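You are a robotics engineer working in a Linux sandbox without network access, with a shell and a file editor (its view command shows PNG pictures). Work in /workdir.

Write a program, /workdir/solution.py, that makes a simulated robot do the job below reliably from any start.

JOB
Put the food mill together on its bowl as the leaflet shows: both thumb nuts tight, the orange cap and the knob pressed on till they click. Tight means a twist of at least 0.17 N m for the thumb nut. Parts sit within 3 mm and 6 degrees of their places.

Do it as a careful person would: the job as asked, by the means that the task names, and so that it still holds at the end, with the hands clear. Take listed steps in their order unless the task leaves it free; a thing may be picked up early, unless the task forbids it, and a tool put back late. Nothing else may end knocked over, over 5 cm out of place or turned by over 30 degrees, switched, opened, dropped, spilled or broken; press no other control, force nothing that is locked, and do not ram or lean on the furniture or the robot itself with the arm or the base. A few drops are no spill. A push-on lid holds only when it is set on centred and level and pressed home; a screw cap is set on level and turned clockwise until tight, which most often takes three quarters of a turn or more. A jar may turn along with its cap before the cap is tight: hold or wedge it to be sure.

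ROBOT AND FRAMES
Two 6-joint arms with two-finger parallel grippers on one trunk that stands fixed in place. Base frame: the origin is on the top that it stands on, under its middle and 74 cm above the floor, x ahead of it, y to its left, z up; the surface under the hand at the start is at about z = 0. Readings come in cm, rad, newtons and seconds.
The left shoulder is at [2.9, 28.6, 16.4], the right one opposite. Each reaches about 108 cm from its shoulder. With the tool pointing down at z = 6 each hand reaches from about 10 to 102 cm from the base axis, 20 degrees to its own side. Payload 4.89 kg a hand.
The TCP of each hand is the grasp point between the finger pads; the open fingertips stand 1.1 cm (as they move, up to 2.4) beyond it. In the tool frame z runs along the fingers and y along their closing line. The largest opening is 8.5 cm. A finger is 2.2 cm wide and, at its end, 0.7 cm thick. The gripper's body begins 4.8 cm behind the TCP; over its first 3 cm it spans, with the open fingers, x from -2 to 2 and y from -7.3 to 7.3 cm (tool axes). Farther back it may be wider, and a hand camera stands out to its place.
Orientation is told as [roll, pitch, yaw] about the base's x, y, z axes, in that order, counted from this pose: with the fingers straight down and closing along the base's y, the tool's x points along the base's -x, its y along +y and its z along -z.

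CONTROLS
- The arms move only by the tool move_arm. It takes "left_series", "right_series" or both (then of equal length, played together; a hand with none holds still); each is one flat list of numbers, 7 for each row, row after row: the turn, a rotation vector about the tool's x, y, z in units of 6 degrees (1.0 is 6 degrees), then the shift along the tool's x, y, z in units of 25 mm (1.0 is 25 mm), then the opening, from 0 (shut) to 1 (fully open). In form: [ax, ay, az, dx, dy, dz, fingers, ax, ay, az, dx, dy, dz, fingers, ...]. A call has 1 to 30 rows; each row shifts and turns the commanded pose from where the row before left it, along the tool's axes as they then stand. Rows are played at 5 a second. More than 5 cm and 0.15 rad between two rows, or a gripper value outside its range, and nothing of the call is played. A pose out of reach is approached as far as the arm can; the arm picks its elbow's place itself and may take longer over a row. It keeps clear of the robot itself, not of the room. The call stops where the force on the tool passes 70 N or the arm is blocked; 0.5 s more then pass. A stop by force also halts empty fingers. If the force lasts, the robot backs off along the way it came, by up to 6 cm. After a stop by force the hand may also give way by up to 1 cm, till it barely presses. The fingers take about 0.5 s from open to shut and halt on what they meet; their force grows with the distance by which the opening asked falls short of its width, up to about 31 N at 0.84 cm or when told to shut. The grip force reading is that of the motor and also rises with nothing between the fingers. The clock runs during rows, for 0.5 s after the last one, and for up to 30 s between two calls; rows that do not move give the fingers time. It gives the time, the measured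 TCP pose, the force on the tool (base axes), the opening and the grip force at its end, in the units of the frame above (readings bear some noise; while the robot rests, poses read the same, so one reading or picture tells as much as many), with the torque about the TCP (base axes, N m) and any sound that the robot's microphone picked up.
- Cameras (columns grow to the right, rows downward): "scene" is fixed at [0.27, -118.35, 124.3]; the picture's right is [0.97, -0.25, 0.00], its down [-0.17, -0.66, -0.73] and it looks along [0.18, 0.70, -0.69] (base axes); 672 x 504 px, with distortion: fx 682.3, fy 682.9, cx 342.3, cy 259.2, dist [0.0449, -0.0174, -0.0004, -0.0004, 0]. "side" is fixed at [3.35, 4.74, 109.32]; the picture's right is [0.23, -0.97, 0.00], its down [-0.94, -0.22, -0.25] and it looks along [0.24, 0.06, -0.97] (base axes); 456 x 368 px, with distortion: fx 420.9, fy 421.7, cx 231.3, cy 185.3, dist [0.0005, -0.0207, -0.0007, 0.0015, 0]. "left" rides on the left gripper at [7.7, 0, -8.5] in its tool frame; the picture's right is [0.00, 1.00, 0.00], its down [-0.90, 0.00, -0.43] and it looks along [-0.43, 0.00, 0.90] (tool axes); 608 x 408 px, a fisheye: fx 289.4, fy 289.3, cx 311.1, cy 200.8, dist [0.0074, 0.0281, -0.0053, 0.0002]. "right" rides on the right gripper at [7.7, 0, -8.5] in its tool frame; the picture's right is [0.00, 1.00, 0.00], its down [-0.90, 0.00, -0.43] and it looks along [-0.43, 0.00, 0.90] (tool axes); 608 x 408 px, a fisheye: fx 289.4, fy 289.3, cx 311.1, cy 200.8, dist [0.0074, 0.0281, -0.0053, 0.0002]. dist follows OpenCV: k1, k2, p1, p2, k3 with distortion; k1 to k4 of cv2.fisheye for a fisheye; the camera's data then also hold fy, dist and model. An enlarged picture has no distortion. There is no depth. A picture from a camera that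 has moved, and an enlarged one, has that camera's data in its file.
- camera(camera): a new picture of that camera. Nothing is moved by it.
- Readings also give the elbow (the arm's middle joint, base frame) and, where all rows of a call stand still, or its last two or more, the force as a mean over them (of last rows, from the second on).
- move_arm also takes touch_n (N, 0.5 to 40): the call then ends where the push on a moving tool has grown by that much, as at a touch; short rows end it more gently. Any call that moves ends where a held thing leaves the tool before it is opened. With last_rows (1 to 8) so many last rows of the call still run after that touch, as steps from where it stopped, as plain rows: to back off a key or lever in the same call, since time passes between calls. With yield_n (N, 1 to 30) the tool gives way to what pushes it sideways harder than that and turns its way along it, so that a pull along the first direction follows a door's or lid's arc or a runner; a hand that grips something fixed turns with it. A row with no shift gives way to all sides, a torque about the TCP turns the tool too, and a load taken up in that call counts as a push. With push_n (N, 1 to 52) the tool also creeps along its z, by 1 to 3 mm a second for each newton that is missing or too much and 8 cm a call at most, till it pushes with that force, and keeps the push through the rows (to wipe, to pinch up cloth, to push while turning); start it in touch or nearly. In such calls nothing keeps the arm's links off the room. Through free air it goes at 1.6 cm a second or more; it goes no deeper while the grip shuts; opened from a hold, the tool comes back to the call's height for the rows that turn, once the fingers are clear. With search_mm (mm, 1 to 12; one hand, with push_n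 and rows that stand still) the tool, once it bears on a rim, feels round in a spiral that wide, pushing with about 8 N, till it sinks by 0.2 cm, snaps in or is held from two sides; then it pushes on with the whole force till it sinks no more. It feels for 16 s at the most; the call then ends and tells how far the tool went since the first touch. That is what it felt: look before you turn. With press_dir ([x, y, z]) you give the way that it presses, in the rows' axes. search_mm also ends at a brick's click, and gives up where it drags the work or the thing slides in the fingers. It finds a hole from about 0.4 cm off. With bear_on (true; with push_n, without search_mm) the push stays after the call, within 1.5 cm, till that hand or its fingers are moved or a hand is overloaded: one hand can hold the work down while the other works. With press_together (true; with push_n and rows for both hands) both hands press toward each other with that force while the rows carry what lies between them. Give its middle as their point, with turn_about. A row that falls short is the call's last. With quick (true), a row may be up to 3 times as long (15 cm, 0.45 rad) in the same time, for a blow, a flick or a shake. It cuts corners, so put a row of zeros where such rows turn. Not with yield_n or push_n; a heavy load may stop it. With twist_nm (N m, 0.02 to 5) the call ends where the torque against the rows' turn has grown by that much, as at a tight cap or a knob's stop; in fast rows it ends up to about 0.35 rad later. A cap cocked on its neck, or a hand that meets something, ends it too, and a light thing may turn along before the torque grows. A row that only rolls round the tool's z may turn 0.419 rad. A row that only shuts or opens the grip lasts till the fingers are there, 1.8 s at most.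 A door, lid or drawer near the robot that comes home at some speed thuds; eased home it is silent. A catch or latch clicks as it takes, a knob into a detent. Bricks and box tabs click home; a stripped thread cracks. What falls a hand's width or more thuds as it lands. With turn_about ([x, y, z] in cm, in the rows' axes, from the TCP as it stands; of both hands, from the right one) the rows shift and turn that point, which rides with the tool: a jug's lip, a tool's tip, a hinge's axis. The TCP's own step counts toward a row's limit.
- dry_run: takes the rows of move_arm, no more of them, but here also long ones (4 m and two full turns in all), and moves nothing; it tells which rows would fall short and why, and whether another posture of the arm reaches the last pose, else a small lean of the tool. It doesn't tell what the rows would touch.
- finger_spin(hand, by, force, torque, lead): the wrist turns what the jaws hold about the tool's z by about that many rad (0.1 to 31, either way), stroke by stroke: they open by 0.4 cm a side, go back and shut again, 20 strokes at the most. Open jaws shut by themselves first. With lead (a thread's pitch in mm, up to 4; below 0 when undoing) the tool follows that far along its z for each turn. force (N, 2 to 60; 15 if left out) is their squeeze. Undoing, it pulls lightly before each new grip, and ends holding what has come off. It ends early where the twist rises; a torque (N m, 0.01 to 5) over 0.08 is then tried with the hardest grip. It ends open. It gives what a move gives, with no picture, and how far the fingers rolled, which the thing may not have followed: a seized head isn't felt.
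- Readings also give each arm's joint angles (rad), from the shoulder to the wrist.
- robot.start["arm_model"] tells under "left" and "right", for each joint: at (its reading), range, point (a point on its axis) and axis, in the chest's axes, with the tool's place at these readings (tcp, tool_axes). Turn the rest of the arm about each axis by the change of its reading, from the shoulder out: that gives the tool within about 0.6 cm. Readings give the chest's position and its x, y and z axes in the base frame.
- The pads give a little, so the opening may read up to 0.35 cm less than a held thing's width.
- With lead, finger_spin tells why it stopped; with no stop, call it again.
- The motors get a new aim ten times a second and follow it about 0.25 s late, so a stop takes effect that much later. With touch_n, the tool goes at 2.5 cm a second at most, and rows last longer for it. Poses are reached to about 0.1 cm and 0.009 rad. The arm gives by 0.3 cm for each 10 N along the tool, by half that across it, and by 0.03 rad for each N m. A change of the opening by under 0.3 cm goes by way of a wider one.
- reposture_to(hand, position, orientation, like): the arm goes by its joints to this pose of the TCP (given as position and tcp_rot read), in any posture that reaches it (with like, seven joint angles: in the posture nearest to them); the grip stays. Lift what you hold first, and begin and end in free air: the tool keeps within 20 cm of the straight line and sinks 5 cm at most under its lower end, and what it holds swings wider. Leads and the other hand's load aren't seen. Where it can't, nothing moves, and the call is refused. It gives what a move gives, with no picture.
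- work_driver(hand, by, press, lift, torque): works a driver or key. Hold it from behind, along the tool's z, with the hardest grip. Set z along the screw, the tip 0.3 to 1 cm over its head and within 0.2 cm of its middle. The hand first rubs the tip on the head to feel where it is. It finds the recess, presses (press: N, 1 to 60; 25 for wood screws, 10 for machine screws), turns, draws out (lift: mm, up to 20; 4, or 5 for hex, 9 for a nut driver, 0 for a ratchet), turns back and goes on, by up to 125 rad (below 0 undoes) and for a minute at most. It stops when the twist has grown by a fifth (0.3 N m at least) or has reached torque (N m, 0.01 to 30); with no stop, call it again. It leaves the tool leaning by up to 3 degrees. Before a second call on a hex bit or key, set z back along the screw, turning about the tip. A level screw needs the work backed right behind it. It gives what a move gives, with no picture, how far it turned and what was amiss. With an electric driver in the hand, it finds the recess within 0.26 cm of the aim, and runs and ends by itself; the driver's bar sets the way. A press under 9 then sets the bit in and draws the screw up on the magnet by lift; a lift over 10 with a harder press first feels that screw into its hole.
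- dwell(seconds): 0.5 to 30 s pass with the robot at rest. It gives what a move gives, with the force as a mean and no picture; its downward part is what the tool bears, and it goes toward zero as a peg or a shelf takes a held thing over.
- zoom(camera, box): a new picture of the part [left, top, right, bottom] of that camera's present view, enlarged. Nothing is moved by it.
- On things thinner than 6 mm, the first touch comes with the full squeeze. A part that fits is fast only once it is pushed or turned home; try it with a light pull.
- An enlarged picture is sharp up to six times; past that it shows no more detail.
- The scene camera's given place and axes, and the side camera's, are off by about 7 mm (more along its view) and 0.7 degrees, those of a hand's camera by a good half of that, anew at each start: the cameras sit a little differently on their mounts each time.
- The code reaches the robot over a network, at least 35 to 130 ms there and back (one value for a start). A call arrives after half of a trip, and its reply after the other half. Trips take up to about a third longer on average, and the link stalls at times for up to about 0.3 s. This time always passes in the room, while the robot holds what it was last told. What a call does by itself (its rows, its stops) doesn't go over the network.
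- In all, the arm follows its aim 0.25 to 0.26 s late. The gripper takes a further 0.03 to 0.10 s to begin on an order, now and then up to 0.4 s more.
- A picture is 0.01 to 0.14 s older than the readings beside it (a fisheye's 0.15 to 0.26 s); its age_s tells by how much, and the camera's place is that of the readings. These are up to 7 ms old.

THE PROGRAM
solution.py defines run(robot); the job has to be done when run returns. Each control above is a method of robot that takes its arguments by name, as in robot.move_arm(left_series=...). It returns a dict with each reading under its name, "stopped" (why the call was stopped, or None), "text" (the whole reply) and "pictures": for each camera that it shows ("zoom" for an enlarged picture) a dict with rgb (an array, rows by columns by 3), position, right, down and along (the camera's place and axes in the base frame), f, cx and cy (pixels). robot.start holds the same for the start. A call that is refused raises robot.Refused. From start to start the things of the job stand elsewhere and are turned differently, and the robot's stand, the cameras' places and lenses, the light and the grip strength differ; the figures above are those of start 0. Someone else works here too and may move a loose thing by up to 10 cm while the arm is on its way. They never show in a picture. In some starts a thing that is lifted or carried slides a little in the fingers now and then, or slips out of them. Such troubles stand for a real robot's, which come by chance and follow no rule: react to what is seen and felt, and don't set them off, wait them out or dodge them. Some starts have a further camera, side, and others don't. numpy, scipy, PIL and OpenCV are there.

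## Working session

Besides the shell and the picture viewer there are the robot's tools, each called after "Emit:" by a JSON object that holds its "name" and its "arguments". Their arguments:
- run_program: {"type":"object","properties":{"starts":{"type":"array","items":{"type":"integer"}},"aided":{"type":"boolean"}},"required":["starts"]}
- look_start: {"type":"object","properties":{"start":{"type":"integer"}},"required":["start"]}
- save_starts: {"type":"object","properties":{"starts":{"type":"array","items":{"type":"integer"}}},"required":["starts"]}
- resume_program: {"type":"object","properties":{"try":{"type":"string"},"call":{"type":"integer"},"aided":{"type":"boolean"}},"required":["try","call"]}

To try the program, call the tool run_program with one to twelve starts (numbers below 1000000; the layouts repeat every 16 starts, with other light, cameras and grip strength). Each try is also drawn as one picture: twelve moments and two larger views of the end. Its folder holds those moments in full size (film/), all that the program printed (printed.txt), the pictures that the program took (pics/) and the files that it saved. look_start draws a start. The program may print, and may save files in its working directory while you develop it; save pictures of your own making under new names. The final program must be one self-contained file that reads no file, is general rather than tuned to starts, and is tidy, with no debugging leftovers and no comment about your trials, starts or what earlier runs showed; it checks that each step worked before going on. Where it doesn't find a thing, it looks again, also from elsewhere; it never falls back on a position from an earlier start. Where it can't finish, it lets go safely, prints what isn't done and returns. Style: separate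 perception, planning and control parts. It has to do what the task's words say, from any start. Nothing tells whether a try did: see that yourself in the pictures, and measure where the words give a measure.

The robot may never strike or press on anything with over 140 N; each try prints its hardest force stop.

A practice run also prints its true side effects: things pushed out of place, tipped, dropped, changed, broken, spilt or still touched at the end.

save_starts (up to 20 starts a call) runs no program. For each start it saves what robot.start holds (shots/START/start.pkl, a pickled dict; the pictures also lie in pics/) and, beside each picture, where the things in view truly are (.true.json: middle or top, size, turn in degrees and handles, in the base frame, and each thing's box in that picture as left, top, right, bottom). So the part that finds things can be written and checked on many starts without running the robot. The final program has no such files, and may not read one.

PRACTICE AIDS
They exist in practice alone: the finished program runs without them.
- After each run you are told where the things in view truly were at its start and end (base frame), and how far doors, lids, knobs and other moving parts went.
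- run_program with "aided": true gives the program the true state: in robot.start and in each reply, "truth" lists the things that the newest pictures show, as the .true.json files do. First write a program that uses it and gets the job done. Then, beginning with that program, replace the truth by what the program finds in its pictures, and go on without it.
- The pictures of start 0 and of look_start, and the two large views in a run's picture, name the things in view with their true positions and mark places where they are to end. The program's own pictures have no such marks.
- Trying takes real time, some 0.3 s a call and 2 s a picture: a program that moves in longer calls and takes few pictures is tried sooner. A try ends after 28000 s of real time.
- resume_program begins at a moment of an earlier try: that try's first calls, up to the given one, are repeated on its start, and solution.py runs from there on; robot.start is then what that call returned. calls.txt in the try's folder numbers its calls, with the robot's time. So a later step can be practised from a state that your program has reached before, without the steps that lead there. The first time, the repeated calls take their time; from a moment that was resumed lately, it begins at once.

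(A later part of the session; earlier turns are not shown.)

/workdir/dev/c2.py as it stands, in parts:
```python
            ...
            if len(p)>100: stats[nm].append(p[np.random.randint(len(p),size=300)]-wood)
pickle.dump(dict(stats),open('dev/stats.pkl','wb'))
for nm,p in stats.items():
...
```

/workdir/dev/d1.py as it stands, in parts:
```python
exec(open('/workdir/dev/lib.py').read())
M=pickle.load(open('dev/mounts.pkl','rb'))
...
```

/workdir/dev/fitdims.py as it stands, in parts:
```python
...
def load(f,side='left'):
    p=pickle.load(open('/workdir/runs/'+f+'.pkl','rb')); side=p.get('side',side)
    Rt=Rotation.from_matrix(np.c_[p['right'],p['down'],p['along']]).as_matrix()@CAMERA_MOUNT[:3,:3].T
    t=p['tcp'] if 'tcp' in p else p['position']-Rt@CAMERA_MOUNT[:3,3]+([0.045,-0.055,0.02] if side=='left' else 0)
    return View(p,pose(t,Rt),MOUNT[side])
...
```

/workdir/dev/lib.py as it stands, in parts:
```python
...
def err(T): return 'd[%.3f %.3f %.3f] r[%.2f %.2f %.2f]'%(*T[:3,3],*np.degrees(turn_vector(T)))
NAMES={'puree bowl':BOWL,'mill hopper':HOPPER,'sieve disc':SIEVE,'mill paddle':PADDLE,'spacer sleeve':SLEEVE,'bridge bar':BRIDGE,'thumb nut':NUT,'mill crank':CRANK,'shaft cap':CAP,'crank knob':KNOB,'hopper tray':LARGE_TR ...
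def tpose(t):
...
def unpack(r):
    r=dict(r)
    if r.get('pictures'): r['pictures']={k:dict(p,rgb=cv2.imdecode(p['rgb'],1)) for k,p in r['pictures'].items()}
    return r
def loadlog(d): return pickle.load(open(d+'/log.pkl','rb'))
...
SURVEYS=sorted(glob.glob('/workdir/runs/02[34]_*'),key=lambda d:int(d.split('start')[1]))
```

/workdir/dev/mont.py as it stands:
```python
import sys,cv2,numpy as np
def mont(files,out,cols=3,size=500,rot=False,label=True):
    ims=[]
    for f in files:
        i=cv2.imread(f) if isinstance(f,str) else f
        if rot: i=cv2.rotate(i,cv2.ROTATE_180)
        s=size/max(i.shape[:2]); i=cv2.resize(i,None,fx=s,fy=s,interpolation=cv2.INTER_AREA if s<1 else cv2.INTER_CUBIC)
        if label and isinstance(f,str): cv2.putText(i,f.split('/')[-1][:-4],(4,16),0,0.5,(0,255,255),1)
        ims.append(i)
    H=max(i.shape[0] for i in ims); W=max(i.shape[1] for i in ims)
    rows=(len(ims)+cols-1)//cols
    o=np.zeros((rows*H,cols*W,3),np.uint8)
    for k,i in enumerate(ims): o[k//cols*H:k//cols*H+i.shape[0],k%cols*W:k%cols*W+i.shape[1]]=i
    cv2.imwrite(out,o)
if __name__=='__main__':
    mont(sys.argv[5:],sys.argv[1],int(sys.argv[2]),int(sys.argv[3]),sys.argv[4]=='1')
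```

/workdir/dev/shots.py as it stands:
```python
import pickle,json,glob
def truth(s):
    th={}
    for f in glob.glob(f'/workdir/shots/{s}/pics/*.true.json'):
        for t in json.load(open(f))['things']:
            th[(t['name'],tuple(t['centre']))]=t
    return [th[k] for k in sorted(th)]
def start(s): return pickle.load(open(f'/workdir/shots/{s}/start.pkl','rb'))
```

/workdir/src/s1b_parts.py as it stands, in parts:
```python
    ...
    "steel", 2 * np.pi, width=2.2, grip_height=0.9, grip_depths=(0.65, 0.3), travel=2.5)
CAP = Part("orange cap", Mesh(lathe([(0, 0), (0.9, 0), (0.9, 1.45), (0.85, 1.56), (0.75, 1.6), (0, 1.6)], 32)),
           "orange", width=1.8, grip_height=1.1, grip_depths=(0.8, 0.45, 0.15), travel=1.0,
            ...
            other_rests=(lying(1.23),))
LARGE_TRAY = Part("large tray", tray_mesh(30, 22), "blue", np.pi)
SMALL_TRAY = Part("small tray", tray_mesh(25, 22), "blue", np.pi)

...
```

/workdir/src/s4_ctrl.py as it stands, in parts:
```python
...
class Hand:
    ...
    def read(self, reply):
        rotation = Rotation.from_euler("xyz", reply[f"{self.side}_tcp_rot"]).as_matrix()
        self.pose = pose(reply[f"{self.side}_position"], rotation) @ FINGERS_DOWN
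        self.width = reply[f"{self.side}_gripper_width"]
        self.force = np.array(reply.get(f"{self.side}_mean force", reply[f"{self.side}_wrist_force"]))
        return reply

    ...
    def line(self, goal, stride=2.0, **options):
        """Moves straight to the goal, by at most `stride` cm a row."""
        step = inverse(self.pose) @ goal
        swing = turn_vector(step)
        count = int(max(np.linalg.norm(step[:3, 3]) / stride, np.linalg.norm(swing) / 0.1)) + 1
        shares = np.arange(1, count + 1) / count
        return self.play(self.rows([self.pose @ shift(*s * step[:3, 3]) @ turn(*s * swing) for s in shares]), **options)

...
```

View /workdir/v/a.png

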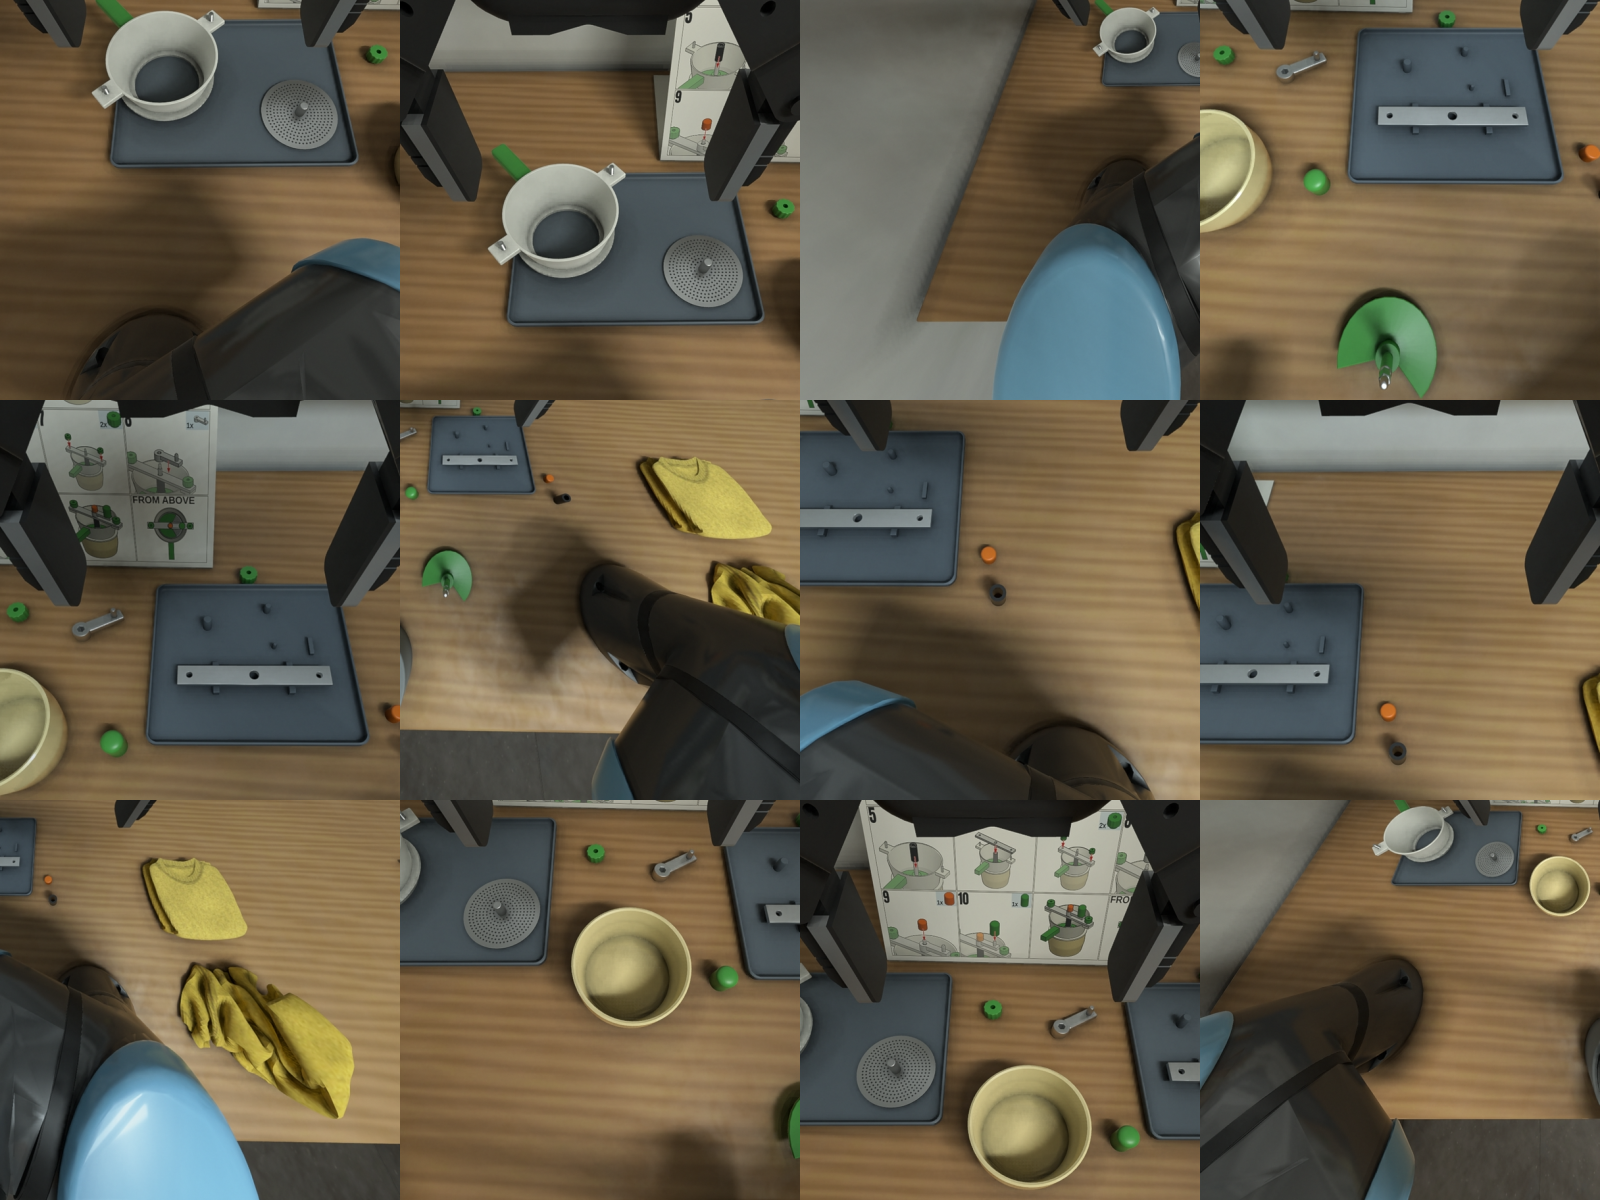

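```bash
cd /workdir && python3 - <<'E'
exec(open('/workdir/dev/lib.py').read())
st=pickle.load(open('dev/stats.pkl','rb'))
for nm,p in st.items():
    p=np.concatenate(p); print('%-12s'%nm,*[np.percentile(p[:,k],[3,15,50,85,97]).round(2) for k in range(3)])
im=np.full((700,1400,3),255,np.uint8); rng=np.random.default_rng(1)
cols={'wood':(0,120,200),'bowl':(0,200,200),'hopper':(200,200,0),'sieve disc':(200,0,200),'paddle':(0,200,0),'sleeve':(0,0,0),'bridge bar':(0,0,255),'thumb nut':(0,120,0),'crank':(120,0,120),'orange cap':(0,100,255),'knob':(80,255,80),'large tray':(255,0,0),'small tray':(255,120,0)}
for nm,c in cols.items():
    p=np.concatenate(st[nm])[::3]
    for L,a,b in p:
        cv2.circle(im,(int(350+a*300),int(500-b*600)),1,c,-1); cv2.circle(im,(int(1050+a*300),int(250-L*220)),1,c,-1)
for x in np.arange(-1,1.01,.25):
    for o in (350,1050): cv2.line(im,(int(o+x*300),0),(int(o+x*300),700),(220,220,220)); cv2.putText(im,'%.2f'%x,(int(o+x*300)-15,690),0,.4,0)
for y in np.arange(-.3,.8,.1): cv2.putText(im,'%.1f'%y,(0,int(500-y*600)),0,.4,0)
for y in np.arange(-2,1.1,.25): cv2.putText(im,'%.2f'%y,(700,int(250-y*220)),0,.4,0)
cv2.imwrite('v/a.png',im)
E
```

```text
WOOD         [4.46 4.62 4.7  4.82 5.02] [0.45 0.47 0.51 0.56 0.58] [0.03 0.04 0.05 0.07 0.07]
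wood         [-0.64 -0.34  0.    0.13  0.22] [-0.1  -0.05  0.    0.04  0.08] [-0.02 -0.01 -0.    0.01  0.02]
large tray   [-0.84 -0.5  -0.26 -0.14 -0.07] [-0.77 -0.76 -0.75 -0.71 -0.65] [-0.05 -0.04 -0.04 -0.03 -0.02]
thumb nut    [-0.99 -0.67 -0.07  0.04  0.17] [-0.56 -0.53 -0.51 -0.36 -0.09] [0.4  0.49 0.57 0.63 0.74]
sieve disc   [-0.25 -0.09  0.08  0.27  0.63] [-0.6  -0.58 -0.56 -0.54 -0.5 ] [-0.05 -0.04 -0.03 -0.03 -0.02]
bowl         [-0.41 -0.04  0.35  0.54  0.66] [-0.29 -0.2  -0.15 -0.01  0.07] [0.03 0.05 0.07 0.1  0.13]
hopper       [-0.33 -0.03  0.36  0.57  0.67] [-0.56 -0.55 -0.54 -0.51 -0.46] [-0.04 -0.03 -0.03 -0.01  0.62]
small tray   [-1.04 -0.47 -0.22 -0.1   0.01] [-0.77 -0.75 -0.74 -0.7  -0.47] [-0.05 -0.04 -0.04 -0.03 -0.01]
bridge bar   [-0.3   0.2   0.35  0.55  0.76] [-0.64 -0.58 -0.55 -0.53 -0.48] [-0.05 -0.04 -0.04 -0.03 -0.03]
crank        [-0.53 -0.18  0.17  0.43  0.73] [-0.6  -0.57 -0.54 -0.42 -0.12] [-0.05 -0.05 -0.04 -0.03 -0.02]
knob         [-0.98 -0.67 -0.23  0.04  0.22] [-0.59 -0.53 -0.47 -0.2  -0.03] [0.32 0.45 0.58 0.63 0.65]
paddle       [-0.72 -0.42 -0.15 -0.03  0.16] [-0.58 -0.55 -0.52 -0.48 -0.3 ] [0.1  0.47 0.59 0.65 0.68]
orange cap   [-0.97 -0.58 -0.1   0.06  0.16] [0.47 0.7  0.94 1.14 1.41] [-0.04  0.01  0.09  0.17  0.25]
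sleeve       [-2.17 -1.57 -1.1  -0.72 -0.47] [-0.71 -0.65 -0.52 -0.14  0.03] [-0.07 -0.06 -0.04 -0.02  0.01]
```

View /workdir/v/a.png

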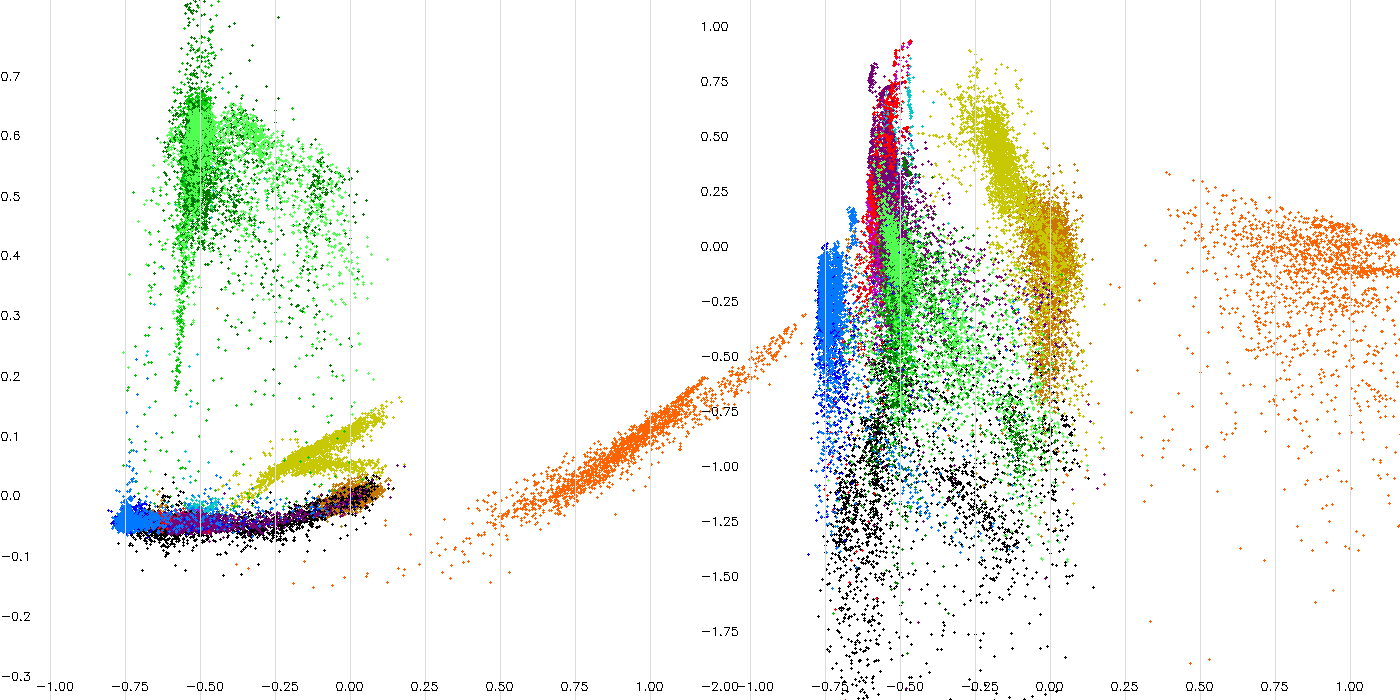

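```bash
cd /workdir && cat > dev/d2.py <<'E'
exec(open('/workdir/dev/lib.py').read())
M=pickle.load(open('dev/mounts.pkl','rb')); st=pickle.load(open('dev/stats.pkl','rb'))
MIX=np.array([[0.3, 0.5, 0.2], [1, 0, -1], [-0.5, 1, -0.5]], np.float32)
k=0
for d in SURVEYS:
    log=loadlog(d); r=unpack(log[0][2])
    for side in('left','right'):
        t=cv2.transform(np.log(cv2.GaussianBlur(r['pictures'][side]['rgb'].astype(np.float32),(0,0),1)+8),MIX)
        w=t[(abs(t[...,1]-.52)<.25)&(abs(t[...,2]-.05)<.08)]
        print(d[-2:],side,len(w),np.median(w,0)-st['WOOD'][k][0], end='  '); k+=1
    print()
for s in range(16): print([ (t['centre'],t['yaw'],t['size']) for t in shots.truth(s) if 'leaflet' in t['name']],[t['centre'][:2] for t in shots.truth(s) if 'crank tray' in t['name']],{t['name'] for t in shots.truth(s)}-set(NAMES)-{'food mill leaflet'})
E
python3 dev/d2.py
```

```text
32 left 70371 [-0.075  0.021  0.002]  32 right 94115 [0.062 0.031 0.005]  
33 left 81886 [-0.006  0.009 -0.003]  33 right 103418 [0.12  0.024 0.004]  
34 left 76398 [-0.281  0.038  0.001]  34 right 92210 [-0.187  0.046  0.003]  
35 left 83256 [-0.151  0.029  0.001]  35 right 113801 [-0.201  0.046  0.005]  
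36 left 81895 [-0.053  0.008 -0.003]  36 right 99971 [-0.024  0.028  0.004]  
37 left 91701 [-0.079  0.015  0.   ]  37 right 102372 [0.127 0.027 0.005]  
38 left 77820 [-0.122  0.022  0.001]  38 right 117243 [0.067 0.023 0.005]  
39 left 80693 [0.057 0.011 0.   ]  39 right 112495 [0.136 0.028 0.006]  
40 left 89297 [-0.053  0.016 -0.   ]  40 right 98117 [-0.052  0.007  0.002]  
41 left 79395 [0.126 0.086 0.015]  41 right 91671 [0.058 0.026 0.005]  
42 left 84414 [ 0.059  0.01  -0.002]  42 right 109589 [0.034 0.023 0.006]  
43 left 87041 [0.005 0.019 0.003]  43 right 102722 [0.233 0.022 0.007]  
44 left 74979 [-0.155  0.023 -0.001]  44 right 89204 [0.038 0.016 0.002]  
45 left 77840 [-0.132  0.015  0.001]  45 right 87988 [-0.017  0.006  0.   ]  
46 left 75364 [-0.036  0.023  0.003]  46 right 96288 [0.182 0.016 0.006]  
47 left 85267 [-0.129  0.013 -0.   ]  47 right 99581 [0.051 0.03  0.005]  
[([62.5, 7.4, 13.3], -91.0, [42.0, 19.3, 26.5])] [[38.0, -18.0]] set()
[([61.9, 1.5, 13.3], -92.0, [42.0, 19.3, 26.5])] [[38.0, -23.0]] set()
[([62.2, 7.8, 13.3], -90.0, [42.0, 19.3, 26.5])] [[38.0, -13.0]] set()
[([62.5, 7.4, 13.3], -91.0, [42.0, 19.3, 26.5])] [[38.0, -18.0]] set()
[([62.7, 14.0, 13.3], -88.0, [42.0, 19.3, 26.5])] [[38.0, -13.0]] set()
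[([62.7, 7.0, 13.3], -91.0, [42.0, 19.3, 26.5])] [[38.0, -18.0]] set()
[([62.2, 6.8, 13.3], -89.0, [42.0, 19.3, 26.5])] [[38.0, -23.0]] set()
[([62.5, 2.1, 13.3], -91.0, [42.0, 19.3, 26.5])] [[38.0, -23.0]] set()
[([57.6, 10.9, 13.3], -90.0, [42.0, 19.3, 26.5])] [[33.0, -13.0]] set()
[([52.4, 3.1, 13.3], -88.0, [42.0, 19.3, 26.5])] [[28.0, -18.0]] set()
[([62.9, 15.2, 13.3], -90.0, [42.0, 19.3, 26.5])] [[38.0, -18.0]] set()
[([57.9, 1.4, 13.3], -91.0, [42.0, 19.3, 26.5])] [[33.0, -23.0]] set()
[([61.8, 11.5, 13.3], -87.0, [42.0, 19.3, 26.5])] [[37.6, -13.8]] set()
[([58.1, 6.7, 13.3], -89.0, [42.0, 19.3, 26.5])] [[33.0, -18.0]] set()
[([62.6, -3.5, 13.3], -91.0, [42.0, 19.3, 26.5])] [[38.0, -28.0]] set()
[([61.8, 4.4, 13.3], -91.0, [42.0, 19.3, 26.5])] [[38.0, -18.0]] set()
```

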